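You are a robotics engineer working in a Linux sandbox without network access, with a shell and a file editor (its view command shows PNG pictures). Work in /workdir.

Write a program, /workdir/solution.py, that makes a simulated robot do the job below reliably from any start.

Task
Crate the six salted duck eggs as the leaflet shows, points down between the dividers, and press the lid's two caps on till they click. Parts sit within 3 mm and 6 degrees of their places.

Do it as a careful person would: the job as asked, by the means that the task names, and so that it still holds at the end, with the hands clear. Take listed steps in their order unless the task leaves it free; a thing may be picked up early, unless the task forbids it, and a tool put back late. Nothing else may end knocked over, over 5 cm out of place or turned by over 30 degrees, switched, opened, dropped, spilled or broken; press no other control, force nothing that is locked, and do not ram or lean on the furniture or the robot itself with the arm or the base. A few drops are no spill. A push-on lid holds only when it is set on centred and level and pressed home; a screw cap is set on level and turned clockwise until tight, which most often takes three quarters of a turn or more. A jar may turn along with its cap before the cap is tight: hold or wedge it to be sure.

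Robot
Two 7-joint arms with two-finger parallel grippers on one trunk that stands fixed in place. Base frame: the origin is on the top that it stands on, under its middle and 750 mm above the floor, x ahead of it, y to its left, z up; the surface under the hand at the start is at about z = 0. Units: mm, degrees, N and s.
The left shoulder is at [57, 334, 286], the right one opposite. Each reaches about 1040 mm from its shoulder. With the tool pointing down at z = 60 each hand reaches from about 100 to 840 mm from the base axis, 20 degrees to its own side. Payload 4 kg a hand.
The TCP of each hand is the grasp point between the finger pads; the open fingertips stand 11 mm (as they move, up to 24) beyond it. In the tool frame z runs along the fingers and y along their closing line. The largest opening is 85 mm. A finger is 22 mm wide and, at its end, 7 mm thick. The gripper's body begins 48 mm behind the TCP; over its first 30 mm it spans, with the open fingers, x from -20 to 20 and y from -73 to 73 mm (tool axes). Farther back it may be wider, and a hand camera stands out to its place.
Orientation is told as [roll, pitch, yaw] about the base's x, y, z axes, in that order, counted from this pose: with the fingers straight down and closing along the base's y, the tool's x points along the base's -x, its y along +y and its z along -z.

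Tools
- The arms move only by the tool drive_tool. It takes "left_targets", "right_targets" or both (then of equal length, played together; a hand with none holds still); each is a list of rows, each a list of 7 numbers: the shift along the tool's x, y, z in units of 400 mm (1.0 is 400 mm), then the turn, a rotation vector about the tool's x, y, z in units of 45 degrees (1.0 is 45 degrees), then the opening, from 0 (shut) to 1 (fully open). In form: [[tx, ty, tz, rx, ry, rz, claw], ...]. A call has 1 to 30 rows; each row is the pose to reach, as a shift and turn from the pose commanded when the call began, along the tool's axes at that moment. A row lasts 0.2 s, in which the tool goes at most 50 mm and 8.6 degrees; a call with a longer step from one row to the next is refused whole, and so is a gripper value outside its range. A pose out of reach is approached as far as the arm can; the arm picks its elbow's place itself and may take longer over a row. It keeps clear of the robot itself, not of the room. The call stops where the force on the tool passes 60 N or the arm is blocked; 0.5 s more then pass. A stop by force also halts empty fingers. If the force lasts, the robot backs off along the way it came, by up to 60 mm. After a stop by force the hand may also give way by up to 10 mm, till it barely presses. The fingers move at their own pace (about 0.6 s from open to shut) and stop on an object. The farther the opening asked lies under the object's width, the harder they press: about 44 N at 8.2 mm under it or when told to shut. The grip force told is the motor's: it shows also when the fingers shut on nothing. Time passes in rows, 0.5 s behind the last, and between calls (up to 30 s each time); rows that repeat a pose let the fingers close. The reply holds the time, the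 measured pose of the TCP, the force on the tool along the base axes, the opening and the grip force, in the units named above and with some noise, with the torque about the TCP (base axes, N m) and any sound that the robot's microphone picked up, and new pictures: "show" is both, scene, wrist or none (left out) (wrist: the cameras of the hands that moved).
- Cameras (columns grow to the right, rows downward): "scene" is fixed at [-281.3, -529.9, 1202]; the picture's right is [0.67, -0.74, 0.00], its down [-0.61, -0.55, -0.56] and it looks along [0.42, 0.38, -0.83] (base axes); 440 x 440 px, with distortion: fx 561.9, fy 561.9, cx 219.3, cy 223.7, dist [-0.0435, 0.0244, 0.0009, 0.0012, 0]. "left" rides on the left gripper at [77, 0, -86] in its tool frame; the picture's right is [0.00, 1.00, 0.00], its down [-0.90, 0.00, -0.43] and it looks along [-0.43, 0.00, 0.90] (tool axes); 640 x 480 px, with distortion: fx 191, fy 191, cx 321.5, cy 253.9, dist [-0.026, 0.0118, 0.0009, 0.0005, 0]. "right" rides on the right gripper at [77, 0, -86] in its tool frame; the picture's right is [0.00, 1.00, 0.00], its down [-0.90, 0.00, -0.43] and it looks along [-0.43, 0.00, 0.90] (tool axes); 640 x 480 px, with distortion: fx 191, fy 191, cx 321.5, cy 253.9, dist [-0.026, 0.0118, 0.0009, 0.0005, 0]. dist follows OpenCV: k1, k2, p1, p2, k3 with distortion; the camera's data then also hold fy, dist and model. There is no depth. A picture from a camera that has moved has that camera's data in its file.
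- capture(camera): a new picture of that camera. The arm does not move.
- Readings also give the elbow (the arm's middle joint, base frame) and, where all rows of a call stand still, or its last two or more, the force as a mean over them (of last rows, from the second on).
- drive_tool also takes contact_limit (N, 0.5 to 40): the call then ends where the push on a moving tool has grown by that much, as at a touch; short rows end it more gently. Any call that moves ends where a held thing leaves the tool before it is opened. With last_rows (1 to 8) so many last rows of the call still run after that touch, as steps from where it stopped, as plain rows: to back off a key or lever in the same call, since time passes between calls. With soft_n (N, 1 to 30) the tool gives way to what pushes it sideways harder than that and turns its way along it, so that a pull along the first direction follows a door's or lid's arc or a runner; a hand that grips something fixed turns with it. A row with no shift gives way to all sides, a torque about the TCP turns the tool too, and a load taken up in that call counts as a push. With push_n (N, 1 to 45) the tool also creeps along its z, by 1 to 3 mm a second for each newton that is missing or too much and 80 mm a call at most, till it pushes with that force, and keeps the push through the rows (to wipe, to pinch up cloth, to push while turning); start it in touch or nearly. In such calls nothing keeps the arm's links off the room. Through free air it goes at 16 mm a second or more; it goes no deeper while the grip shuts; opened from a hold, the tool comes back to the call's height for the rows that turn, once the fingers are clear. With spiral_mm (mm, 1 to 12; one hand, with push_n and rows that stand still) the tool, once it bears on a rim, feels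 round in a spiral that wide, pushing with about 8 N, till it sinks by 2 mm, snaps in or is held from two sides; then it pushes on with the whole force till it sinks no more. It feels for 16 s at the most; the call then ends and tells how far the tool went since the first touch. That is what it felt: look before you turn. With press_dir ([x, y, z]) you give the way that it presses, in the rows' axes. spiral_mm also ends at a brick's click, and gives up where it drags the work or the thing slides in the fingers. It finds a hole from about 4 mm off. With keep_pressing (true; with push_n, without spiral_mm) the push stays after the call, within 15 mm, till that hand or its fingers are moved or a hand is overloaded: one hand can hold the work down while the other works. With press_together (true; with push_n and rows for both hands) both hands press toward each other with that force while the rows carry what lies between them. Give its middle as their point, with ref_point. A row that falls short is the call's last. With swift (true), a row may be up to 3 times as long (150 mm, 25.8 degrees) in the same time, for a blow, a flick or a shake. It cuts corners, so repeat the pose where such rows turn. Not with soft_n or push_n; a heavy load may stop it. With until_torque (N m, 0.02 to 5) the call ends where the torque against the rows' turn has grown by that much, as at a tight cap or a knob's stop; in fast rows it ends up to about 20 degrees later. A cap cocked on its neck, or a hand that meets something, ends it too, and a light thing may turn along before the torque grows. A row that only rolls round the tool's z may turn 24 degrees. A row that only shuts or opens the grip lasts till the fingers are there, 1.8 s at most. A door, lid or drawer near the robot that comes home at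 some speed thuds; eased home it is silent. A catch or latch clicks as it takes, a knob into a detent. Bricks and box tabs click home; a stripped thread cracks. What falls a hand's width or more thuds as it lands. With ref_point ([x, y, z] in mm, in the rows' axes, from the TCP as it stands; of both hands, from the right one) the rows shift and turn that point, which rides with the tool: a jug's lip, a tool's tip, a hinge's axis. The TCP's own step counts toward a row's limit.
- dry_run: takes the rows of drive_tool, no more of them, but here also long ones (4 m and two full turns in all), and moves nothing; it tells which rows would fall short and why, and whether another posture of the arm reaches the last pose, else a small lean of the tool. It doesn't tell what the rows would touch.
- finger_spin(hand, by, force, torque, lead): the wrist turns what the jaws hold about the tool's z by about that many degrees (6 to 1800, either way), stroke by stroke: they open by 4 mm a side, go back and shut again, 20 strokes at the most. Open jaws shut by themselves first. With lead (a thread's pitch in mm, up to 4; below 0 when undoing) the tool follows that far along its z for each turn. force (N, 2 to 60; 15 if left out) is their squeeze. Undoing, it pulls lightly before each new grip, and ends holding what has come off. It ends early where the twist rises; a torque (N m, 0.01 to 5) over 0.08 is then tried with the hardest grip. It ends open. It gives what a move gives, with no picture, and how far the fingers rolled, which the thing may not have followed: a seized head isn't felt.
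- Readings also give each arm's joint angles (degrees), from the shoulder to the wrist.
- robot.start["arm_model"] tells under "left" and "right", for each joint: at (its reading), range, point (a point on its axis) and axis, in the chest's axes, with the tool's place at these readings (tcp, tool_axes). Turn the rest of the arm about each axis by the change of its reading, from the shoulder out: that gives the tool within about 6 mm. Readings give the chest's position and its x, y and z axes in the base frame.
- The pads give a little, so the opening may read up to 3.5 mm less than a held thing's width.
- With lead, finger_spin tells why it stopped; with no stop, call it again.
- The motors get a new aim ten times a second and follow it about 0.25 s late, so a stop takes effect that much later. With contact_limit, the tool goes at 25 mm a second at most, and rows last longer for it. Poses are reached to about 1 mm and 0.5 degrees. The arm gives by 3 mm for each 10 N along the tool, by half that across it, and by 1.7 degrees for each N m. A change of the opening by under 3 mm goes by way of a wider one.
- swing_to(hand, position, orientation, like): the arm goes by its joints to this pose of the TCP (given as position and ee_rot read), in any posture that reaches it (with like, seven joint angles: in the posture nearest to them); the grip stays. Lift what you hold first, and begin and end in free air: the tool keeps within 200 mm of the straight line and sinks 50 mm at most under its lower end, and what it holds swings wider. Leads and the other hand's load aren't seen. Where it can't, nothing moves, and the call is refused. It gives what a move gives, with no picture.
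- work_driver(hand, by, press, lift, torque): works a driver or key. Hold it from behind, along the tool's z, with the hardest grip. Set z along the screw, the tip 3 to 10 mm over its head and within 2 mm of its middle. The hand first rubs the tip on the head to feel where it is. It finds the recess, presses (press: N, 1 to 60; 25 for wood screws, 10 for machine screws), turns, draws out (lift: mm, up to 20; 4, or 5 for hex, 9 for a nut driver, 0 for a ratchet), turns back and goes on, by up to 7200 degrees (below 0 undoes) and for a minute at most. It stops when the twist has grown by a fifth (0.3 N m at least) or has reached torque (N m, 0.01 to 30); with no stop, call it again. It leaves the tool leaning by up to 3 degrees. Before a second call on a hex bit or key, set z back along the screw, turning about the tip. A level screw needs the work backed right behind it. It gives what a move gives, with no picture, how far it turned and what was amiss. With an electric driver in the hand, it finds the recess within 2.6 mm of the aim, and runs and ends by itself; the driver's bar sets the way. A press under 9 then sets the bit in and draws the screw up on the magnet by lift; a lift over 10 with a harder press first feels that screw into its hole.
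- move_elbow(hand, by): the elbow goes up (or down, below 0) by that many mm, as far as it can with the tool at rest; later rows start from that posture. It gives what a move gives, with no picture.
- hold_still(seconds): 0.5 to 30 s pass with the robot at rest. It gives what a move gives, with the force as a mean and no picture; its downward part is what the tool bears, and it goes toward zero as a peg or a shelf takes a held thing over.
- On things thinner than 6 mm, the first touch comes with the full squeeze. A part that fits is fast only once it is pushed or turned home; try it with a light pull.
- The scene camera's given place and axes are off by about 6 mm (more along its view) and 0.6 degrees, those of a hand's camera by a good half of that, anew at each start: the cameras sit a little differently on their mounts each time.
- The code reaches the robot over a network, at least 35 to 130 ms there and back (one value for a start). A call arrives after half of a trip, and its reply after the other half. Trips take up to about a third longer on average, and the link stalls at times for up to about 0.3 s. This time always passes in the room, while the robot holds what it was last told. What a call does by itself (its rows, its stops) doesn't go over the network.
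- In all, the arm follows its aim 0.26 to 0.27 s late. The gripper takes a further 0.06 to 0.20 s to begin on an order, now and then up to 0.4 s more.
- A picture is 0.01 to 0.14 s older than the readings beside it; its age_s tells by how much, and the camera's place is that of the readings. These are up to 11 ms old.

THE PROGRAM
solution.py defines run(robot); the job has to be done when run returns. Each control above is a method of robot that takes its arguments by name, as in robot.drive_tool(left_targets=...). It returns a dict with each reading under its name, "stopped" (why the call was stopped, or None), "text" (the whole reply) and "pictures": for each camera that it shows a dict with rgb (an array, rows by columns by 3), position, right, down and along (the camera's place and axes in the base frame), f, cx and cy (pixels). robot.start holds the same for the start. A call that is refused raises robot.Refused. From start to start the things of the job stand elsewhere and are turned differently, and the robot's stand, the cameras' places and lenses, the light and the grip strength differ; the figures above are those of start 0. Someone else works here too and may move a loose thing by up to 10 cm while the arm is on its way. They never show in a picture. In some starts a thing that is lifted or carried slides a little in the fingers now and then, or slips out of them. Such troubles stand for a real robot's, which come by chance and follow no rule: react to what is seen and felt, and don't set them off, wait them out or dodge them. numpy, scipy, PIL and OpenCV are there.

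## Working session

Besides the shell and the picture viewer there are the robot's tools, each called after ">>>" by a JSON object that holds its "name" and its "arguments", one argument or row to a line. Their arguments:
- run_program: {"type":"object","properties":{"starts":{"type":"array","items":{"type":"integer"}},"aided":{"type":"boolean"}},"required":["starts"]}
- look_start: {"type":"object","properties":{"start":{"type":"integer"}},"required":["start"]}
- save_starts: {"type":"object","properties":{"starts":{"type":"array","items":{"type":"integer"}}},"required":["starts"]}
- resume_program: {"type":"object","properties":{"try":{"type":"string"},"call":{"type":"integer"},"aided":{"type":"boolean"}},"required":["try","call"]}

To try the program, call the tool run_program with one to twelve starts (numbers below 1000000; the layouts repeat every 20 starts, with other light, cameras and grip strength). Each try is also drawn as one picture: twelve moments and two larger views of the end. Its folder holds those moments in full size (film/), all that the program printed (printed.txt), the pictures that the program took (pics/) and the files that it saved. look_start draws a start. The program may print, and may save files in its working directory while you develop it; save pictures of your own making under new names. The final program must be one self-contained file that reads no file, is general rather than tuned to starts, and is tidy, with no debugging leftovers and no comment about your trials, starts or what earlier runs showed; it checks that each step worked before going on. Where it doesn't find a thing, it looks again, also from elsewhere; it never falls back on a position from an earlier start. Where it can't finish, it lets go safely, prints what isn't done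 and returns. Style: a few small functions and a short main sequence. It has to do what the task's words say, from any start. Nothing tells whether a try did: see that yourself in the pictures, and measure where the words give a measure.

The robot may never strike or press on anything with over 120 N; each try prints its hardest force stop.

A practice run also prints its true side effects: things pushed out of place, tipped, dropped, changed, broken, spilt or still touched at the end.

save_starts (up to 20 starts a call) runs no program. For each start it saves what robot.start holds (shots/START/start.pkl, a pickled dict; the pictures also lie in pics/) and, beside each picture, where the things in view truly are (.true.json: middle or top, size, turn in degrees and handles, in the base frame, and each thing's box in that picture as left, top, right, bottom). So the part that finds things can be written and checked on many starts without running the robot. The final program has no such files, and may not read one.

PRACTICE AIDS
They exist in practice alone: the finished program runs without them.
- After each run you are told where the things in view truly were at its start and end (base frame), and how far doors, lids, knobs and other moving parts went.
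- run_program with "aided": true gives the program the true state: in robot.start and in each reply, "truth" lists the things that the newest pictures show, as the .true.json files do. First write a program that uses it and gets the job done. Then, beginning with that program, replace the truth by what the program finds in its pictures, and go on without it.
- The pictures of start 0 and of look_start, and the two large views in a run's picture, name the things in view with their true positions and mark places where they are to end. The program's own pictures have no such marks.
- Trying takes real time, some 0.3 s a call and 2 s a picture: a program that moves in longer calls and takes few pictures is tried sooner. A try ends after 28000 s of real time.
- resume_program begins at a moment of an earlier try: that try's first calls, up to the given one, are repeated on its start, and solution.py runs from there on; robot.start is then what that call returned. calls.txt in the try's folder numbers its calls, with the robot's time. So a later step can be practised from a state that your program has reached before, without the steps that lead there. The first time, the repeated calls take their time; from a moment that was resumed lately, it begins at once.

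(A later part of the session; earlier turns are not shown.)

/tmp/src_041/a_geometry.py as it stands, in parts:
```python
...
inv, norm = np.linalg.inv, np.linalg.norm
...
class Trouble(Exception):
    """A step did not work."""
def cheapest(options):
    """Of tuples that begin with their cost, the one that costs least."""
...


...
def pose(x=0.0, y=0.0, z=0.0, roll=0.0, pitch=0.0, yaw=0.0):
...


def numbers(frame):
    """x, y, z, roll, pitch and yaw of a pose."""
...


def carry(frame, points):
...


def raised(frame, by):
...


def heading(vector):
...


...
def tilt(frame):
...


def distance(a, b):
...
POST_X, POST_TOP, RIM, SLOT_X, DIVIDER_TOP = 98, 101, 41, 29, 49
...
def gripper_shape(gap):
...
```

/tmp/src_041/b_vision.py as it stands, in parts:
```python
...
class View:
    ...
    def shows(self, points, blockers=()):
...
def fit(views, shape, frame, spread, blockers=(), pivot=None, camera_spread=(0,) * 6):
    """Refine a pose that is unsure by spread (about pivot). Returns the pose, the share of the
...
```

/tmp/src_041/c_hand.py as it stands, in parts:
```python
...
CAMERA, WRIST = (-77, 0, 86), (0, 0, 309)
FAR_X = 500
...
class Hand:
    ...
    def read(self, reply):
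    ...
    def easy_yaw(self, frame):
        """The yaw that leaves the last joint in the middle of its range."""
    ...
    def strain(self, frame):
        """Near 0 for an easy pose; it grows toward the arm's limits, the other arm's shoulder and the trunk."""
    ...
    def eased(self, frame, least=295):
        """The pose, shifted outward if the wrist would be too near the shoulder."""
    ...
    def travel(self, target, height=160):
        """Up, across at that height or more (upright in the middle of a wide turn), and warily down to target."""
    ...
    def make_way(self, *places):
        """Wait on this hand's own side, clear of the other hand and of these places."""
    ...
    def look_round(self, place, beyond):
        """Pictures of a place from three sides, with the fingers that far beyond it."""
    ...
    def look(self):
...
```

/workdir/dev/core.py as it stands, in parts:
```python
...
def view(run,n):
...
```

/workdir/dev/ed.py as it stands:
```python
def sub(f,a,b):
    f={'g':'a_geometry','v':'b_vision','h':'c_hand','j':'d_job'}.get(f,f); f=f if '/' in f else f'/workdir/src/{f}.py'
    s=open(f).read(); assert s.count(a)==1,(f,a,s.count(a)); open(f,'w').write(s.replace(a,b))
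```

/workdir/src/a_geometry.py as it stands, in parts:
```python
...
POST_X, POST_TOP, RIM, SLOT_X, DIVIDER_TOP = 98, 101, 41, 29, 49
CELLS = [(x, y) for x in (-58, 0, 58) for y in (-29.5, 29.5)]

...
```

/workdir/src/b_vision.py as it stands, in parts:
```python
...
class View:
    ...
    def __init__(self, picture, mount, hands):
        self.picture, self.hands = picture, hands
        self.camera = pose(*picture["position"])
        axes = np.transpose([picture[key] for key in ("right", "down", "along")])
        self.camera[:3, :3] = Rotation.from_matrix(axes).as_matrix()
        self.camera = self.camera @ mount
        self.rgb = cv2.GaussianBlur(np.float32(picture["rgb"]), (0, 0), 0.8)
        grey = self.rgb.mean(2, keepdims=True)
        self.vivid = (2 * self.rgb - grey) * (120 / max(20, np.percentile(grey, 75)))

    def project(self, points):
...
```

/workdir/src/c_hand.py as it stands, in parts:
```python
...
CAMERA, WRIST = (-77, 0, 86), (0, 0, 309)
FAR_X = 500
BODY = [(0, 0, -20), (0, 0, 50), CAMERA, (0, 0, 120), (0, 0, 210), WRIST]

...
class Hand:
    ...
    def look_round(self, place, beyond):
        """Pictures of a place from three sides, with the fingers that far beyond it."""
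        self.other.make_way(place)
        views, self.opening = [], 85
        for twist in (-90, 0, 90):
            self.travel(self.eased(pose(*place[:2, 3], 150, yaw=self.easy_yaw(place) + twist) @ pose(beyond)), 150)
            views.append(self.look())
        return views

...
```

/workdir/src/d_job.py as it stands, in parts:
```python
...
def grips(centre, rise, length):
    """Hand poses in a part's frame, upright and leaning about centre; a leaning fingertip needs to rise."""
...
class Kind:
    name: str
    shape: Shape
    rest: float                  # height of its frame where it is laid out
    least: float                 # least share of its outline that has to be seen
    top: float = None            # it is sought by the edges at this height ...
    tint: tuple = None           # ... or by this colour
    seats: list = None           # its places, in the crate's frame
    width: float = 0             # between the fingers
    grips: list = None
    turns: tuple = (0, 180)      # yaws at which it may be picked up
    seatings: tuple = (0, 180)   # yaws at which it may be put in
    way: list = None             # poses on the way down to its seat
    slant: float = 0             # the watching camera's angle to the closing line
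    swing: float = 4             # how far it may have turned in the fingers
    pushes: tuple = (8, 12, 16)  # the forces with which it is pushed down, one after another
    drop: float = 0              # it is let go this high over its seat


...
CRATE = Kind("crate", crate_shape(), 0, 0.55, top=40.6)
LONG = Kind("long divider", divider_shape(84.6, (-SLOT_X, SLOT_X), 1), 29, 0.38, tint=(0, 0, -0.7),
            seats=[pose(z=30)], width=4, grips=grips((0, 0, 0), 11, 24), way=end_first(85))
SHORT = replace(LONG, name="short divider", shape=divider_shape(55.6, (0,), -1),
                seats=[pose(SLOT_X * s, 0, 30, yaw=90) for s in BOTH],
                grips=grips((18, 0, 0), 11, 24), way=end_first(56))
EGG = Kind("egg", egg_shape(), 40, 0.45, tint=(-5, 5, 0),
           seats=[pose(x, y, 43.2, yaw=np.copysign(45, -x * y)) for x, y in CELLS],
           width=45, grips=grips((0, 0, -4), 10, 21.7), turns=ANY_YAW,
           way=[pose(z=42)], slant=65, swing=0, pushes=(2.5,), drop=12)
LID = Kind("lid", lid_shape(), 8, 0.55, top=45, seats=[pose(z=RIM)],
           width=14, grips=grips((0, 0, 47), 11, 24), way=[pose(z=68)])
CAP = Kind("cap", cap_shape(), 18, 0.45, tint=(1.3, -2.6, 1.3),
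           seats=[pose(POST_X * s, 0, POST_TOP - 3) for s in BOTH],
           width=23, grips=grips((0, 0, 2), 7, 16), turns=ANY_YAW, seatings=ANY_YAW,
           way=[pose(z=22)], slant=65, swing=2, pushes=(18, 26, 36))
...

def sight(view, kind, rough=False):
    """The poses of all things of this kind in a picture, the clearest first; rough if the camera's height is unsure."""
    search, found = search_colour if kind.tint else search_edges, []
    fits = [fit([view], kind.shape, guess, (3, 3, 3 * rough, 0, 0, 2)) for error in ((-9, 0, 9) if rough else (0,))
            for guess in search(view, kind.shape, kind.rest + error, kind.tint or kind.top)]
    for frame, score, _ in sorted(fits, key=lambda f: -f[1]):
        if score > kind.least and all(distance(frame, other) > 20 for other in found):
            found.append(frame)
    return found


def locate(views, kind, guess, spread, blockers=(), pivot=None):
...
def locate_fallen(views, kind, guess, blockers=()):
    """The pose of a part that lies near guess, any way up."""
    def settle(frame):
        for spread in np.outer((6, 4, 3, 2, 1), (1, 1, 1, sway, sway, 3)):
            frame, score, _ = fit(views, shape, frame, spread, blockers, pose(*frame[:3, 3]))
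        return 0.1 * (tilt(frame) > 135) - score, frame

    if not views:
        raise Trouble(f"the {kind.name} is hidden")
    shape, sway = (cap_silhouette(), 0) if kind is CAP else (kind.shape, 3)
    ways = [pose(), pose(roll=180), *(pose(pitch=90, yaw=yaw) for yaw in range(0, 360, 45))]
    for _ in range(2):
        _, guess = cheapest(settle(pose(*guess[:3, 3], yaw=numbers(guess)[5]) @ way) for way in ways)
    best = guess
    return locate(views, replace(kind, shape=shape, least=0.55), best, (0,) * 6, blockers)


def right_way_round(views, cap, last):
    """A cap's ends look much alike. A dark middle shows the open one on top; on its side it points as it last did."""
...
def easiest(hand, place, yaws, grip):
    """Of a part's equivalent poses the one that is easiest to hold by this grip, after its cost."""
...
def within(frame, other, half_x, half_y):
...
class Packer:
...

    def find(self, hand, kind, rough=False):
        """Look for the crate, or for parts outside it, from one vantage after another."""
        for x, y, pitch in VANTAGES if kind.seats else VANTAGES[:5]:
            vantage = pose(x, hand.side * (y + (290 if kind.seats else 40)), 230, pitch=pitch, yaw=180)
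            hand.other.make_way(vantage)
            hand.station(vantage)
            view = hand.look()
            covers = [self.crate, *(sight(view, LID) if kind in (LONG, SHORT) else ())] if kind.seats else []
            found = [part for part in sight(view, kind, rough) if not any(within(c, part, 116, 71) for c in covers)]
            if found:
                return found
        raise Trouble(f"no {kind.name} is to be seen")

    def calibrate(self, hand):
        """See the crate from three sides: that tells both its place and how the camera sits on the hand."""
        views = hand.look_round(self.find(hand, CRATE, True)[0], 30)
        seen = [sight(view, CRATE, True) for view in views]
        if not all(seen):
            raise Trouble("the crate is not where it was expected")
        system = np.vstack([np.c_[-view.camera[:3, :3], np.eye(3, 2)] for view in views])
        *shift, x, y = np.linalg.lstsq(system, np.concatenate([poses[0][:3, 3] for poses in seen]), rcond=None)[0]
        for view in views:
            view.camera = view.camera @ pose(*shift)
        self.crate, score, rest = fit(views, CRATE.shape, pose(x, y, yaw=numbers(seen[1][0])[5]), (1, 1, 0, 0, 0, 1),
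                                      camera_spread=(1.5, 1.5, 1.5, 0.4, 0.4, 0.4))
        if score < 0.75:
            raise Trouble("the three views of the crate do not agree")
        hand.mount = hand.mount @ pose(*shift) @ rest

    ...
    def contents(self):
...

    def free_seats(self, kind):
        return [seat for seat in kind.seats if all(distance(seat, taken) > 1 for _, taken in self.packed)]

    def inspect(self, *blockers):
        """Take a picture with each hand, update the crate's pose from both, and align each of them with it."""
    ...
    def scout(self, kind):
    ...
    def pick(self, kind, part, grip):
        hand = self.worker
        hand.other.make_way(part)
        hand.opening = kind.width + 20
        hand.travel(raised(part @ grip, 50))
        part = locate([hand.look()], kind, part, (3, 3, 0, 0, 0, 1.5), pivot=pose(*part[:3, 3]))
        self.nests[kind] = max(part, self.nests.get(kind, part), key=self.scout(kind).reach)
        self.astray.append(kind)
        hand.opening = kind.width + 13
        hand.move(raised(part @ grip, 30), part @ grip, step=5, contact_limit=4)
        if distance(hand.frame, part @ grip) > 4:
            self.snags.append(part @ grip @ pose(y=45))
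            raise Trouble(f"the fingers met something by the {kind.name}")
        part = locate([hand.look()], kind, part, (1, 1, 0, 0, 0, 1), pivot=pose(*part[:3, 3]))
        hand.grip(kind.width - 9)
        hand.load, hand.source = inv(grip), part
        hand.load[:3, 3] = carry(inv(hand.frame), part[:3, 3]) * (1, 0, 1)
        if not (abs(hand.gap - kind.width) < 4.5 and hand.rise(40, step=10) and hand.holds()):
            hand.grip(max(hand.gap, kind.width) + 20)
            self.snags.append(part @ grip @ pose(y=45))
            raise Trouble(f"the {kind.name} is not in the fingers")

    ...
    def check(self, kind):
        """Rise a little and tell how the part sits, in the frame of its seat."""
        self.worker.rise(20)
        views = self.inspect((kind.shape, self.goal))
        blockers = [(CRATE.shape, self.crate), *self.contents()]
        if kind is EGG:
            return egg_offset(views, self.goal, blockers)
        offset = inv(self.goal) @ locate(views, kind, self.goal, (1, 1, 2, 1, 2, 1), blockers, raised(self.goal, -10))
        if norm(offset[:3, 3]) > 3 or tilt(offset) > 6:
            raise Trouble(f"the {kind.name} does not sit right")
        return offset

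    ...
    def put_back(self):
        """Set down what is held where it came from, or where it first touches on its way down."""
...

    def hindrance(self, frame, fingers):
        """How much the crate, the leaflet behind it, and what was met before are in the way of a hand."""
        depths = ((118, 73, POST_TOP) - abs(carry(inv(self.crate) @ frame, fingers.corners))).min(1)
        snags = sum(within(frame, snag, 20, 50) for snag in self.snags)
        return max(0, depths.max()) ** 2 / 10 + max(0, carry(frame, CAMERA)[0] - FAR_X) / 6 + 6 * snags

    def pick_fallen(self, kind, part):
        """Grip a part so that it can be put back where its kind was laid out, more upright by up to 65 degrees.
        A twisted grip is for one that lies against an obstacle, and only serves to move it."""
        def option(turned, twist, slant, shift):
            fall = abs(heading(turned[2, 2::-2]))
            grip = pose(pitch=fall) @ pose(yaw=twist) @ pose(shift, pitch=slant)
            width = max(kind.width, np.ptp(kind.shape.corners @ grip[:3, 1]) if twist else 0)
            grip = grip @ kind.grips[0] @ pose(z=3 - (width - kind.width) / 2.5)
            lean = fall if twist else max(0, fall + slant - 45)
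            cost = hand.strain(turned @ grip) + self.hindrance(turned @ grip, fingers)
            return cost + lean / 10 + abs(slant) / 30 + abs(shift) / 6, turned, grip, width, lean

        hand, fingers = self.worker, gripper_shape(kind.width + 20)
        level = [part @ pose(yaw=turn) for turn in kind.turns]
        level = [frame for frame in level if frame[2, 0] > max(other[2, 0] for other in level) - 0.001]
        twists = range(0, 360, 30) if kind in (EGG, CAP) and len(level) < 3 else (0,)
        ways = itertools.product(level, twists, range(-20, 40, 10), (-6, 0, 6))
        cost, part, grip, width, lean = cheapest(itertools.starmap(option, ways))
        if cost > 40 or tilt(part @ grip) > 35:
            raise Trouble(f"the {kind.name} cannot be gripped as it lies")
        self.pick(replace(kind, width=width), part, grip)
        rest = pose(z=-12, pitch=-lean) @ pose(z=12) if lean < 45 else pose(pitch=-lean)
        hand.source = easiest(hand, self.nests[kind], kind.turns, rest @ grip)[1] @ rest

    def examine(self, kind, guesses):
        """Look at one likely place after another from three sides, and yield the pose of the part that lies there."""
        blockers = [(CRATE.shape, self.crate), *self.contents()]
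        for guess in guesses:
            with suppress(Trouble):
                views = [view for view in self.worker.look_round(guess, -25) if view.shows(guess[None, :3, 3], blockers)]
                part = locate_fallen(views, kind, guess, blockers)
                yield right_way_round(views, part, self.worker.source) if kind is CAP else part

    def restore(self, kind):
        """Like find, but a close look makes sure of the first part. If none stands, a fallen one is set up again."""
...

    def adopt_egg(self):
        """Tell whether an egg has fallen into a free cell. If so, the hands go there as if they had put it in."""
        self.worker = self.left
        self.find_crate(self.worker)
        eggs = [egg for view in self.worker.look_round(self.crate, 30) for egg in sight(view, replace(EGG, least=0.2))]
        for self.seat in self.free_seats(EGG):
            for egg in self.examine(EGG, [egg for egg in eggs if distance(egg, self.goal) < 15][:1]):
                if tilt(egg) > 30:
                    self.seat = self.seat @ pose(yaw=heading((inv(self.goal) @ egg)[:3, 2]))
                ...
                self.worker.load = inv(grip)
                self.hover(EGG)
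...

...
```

```bash
cd /workdir && python3 - <<'EOF'
exec(open('dev/ed.py').read())
sub('v','''        grey = self.rgb.mean(2, keepdims=True)
        self.vivid = (2 * self.rgb - grey) * (120 / max(20, np.percentile(grey, 75)))
''','''        self.saturate(2)

    def saturate(self, gain):
        """Prepare the image in which edges are sought, with its colours that many times stronger."""
        grey = self.rgb.mean(2, keepdims=True)
        self.vivid = (grey + gain * (self.rgb - grey)) * (120 / max(20, np.percentile(grey, 75)))
''')
sub('j','''    for _ in range(2):
        _, guess = cheapest(settle(pose(*guess[:3, 3], yaw=numbers(guess)[5]) @ way) for way in ways)
    best = guess
    return locate(views, replace(kind, shape=shape, least=0.55), best, (0,) * 6, blockers)
''','''    for view in views:
        view.saturate(6 if kind is EGG else 2)  # an egg may be as bright as the table
    best = guess
    for _ in range(2):
        _, best = cheapest(settle(pose(*best[:3, 3], yaw=numbers(guess)[5]) @ way) for way in ways)
    return locate(views, replace(kind, shape=shape, least=0.55), best, (0,) * 6, blockers)
''')
sub('j','''def sight(view, kind, rough=False):
    """The poses of all things of this kind in a picture, the clearest first; rough if the camera's height is unsure."""
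    search, found = search_colour if kind.tint else search_edges, []
    fits = [fit([view], kind.shape, guess, (3, 3, 3 * rough, 0, 0, 2)) for error in ((-9, 0, 9) if rough else (0,))
            for guess in search(view, kind.shape, kind.rest + error, kind.tint or kind.top)]
''','''def sight(view, kind, rough=False):
    """The poses of all things of this kind in a picture, the clearest first; rough if their height is unsure."""
    search, found = search_colour if kind.tint else search_edges, []
    fits = [fit([view], kind.shape, guess, (3, 3, 3 * rough, 0, 0, 2)) for level in (kind.levels if rough else (0,))
            for guess in search(view, kind.shape, kind.rest + level, kind.tint or kind.top)]
''')
sub('j','''    seats: list = None           # its places, in the crate's frame
''','''    levels: tuple = (-9, 0, 9)   # how much higher it may be when it is not where it was laid out
    seats: list = None           # its places, in the crate's frame
''')
sub('j','''tint=(-5, 5, 0),
''','''tint=(-5, 5, 0), levels=(-18, -9, 0),
''')
sub('j','''tint=(1.3, -2.6, 1.3),
''','''tint=(1.3, -2.6, 1.3), levels=(-8, 0, 78),
''')
sub('j','''    def find(self, hand, kind, rough=False):
        """Look for the crate, or for parts outside it, from one vantage after another."""
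''','''    def is_loose(self, part):
        """Whether a part lies beside the crate or on its lid, as against in its seat."""
        on_lid = part[2, 3] > RIM + LID.top and all(distance(part, seat) > 15 for _, seat in self.contents())
        return within(self.crate, part, 116, 71) == on_lid

    def survey(self, hand, kind, rough=False):
        """Look for the crate, or for loose parts, and yield what is seen from one vantage after another."""
''')
sub('j','''            covers = [self.crate, *(sight(view, LID) if kind in (LONG, SHORT) else ())] if kind.seats else []
            found = [part for part in sight(view, kind, rough) if not any(within(c, part, 116, 71) for c in covers)]
            if found:
                return found
        raise Trouble(f"no {kind.name} is to be seen")
''','''            lids = sight(view, LID) if "divider" in kind.name else []  # a lid's gaps look like dividers
            found = [part for part in sight(view, kind, rough)
                     if not kind.seats or (self.is_loose(part) and not any(within(lid, part, 116, 71) for lid in lids))]
            if found:
                yield found
        raise Trouble(f"no {kind.name} is to be seen")

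    def find(self, hand, kind, rough=False):
        return next(self.survey(hand, kind, rough))
''')
sub('j','''    def free_seats(self, kind):''','''    def blockers(self):
        return [(CRATE.shape, self.crate), *self.contents()]

    def free_seats(self, kind):''')
sub('j','''        hand = self.worker
        hand.other.make_way(part)
        hand.opening = kind.width + 20
        hand.travel(raised(part @ grip, 50))
        part = locate([hand.look()], kind, part, (3, 3, 0, 0, 0, 1.5), pivot=pose(*part[:3, 3]))
''','''        hand = self.worker
        sought = replace(kind, least=0) if kind in self.astray else kind  # the crate may hide a part that has fallen
        hand.other.make_way(part)
        hand.opening = kind.width + 20
        hand.travel(raised(part @ grip, 50))
        part = locate([hand.look()], sought, part, (3, 3, 0, 0, 0, 1.5), self.blockers(), pose(*part[:3, 3]))
''')
sub('j','''        part = locate([hand.look()], kind, part, (1, 1, 0, 0, 0, 1), pivot=pose(*part[:3, 3]))
''','''        part = locate([hand.look()], sought, part, (1, 1, 0, 0, 0, 1), self.blockers(), pose(*part[:3, 3]))
''')
sub('j','''        views = self.inspect((kind.shape, self.goal))
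        blockers = [(CRATE.shape, self.crate), *self.contents()]
''','''        views, blockers = self.inspect((kind.shape, self.goal)), self.blockers()
''')
s=open('src/d_job.py').read()
a=s.index('    def hindrance('); b=s.index('    def adopt_egg(')
s=s[:a]+'''    def hindrance(self, frame, fingers):
        """How much the crate, the leaflet behind it, and what was met before are in the way of a hand."""
        corners = abs(carry(inv(self.crate) @ frame, fingers.corners))
        depth = max((size - abs(corners - (x, 0, 0))).min(1).max() for x, size in CRATE_ROOM)
        snags = sum(within(frame, snag, 20, 50) for snag in self.snags)
        return max(0, depth) ** 2 / 10 + max(0, carry(frame, CAMERA)[0] - FAR_X) / 6 + 6 * snags

    def pick_fallen(self, kind, part):
        """Grip a part so that it can be put back where its kind was laid out, more upright by up to 65 degrees.
        A twisted grip is for one that lies against an obstacle, and only serves to move it."""
        def option(hand, turned, twist, slant, shift):
            fall = abs(heading(turned[2, 2::-2]))
            grip = pose(pitch=fall) @ pose(yaw=twist) @ pose(shift, pitch=slant)
            width = max(kind.width, np.ptp(kind.shape.corners @ grip[:3, 1]) if twist else 0)
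            grip = grip @ kind.grips[0] @ pose(z=3 - (width - kind.width) / 2.5)
            lean = fall if twist else max(0, fall + slant - 45)
            rest = pose(z=-12, pitch=-lean) @ pose(z=12) if lean < 45 else pose(pitch=-lean)
            cost, nest = easiest(hand, self.nests[kind], kind.turns, rest @ grip)
            cost += hand.strain(turned @ grip) + self.hindrance(turned @ grip, fingers) + (hand is not self.scout(kind))
            return cost + lean / 10 + abs(slant) / 30 + abs(shift) / 6, hand, turned, grip, width, nest @ rest

        fingers = gripper_shape(kind.width + 20)
        level = [part @ pose(yaw=turn) for turn in kind.turns]
        level = [frame for frame in level if frame[2, 0] > max(other[2, 0] for other in level) - 0.001]
        twists = range(0, 360, 30) if kind in (EGG, CAP) and len(level) < 3 else (0,)
        ways = itertools.product(self.hands, level, twists, range(-20, 40, 10), (-6, 0, 6))
        cost, self.worker, part, grip, width, nest = cheapest(itertools.starmap(option, ways))
        if cost > 40 or tilt(part @ grip) > 35:
            raise Trouble(f"the {kind.name} cannot be gripped as it lies")
        self.pick(replace(kind, width=width, least=0), part, grip)
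        self.worker.source = nest

    def examine(self, kind, guesses):
        """Look at one likely place after another from three sides, and yield the pose of the part that lies there."""
        for guess in guesses:
            with suppress(Trouble):
                views = (self.left if guess[1, 3] > 0 else self.right).look_round(guess, -25)
                views = [view for view in views if view.shows(guess[None, :3, 3], self.blockers())]
                part = locate_fallen(views, kind, guess, self.blockers())
                if self.is_loose(part) == self.is_loose(guess):
                    yield right_way_round(views, part, self.worker.source) if kind is CAP else part

    def restore(self, kind):
        """Like find, but a close look makes sure of the first part. If none stands, a fallen one is set up instead."""
        for guesses in self.survey(self.scout(kind), replace(kind, least=0.25), True):
            fallen = []
            for part in self.examine(kind, sorted(guesses, key=lambda guess: guess[0, 3] > FAR_X)[:4]):
                if tilt(part) < 15 and abs(part[2, 3] - kind.rest) < 3:
                    part = pose(*part[:2, 3], kind.rest, yaw=numbers(part)[5])
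                    return [part, *(other for other in guesses if distance(other, part) > 30)]
                fallen.append(part)
            if fallen:
                self.pick_fallen(kind, fallen[0])
                self.put_back()
                return []
            if "divider" in kind.name:
                return self.find(self.scout(kind), kind)

'''+s[b:]
open('src/d_job.py','w').write(s)
sub('h','''        views, self.opening = [], 85
        for twist in (-90, 0, 90):
            self.travel(self.eased(pose(*place[:2, 3], 150, yaw=self.easy_yaw(place) + twist) @ pose(beyond)), 150)
''','''        views, self.opening = [], 85
        over = pose(np.clip(place[0, 3], NEAR_X, FAR_X - 20), place[1, 3], max(150, place[2, 3] + 90))
        for twist in (-90, 0, 90):
            self.travel(self.eased(over @ pose(yaw=self.easy_yaw(over) + twist) @ pose(beyond)), 150)
''')
sub('h','FAR_X = 500\n','NEAR_X, FAR_X = 170, 500  # clear of the trunk and of the leaflet\n')
sub('g','''CELLS = [''','''CRATE_ROOM = [(0, (118, 73, 86)), (0, (50, 17, 113)), (POST_X, (20, 20, 110))]  # box, handle, posts: x, half sizes
CELLS = [''')
EOF
grep -n "restore" src/d_job.py
```

```text
233:        part, *others = self.restore(kind) if kind in self.astray else self.find(scout, kind)
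396:    def restore(self, kind):
```

```bash
cd /workdir && python3 - <<'EOF'
exec(open('dev/ed.py').read())
sub('j','''        part, *others = self.restore(kind) if kind in self.astray else self.find(scout, kind)
''','''        part, *others = self.recover(kind) if kind in self.astray else self.find(scout, kind)
''')
sub('j','''            if "divider" in kind.name:
                return self.find(self.scout(kind), kind)

''','''            if kind not in (EGG, CAP):
                return self.find(self.scout(kind), kind)

    def recover(self, kind):
        for _ in range(8):
            if parts := self.restore(kind):
                return parts
        raise Trouble(f"the {kind.name} does not stay upright")

''')
EOF
dev/B dev/x_slip.py && rm -rf /tmp/src_042 && cp -r src /tmp/src_042
```

```text
(no output)
```

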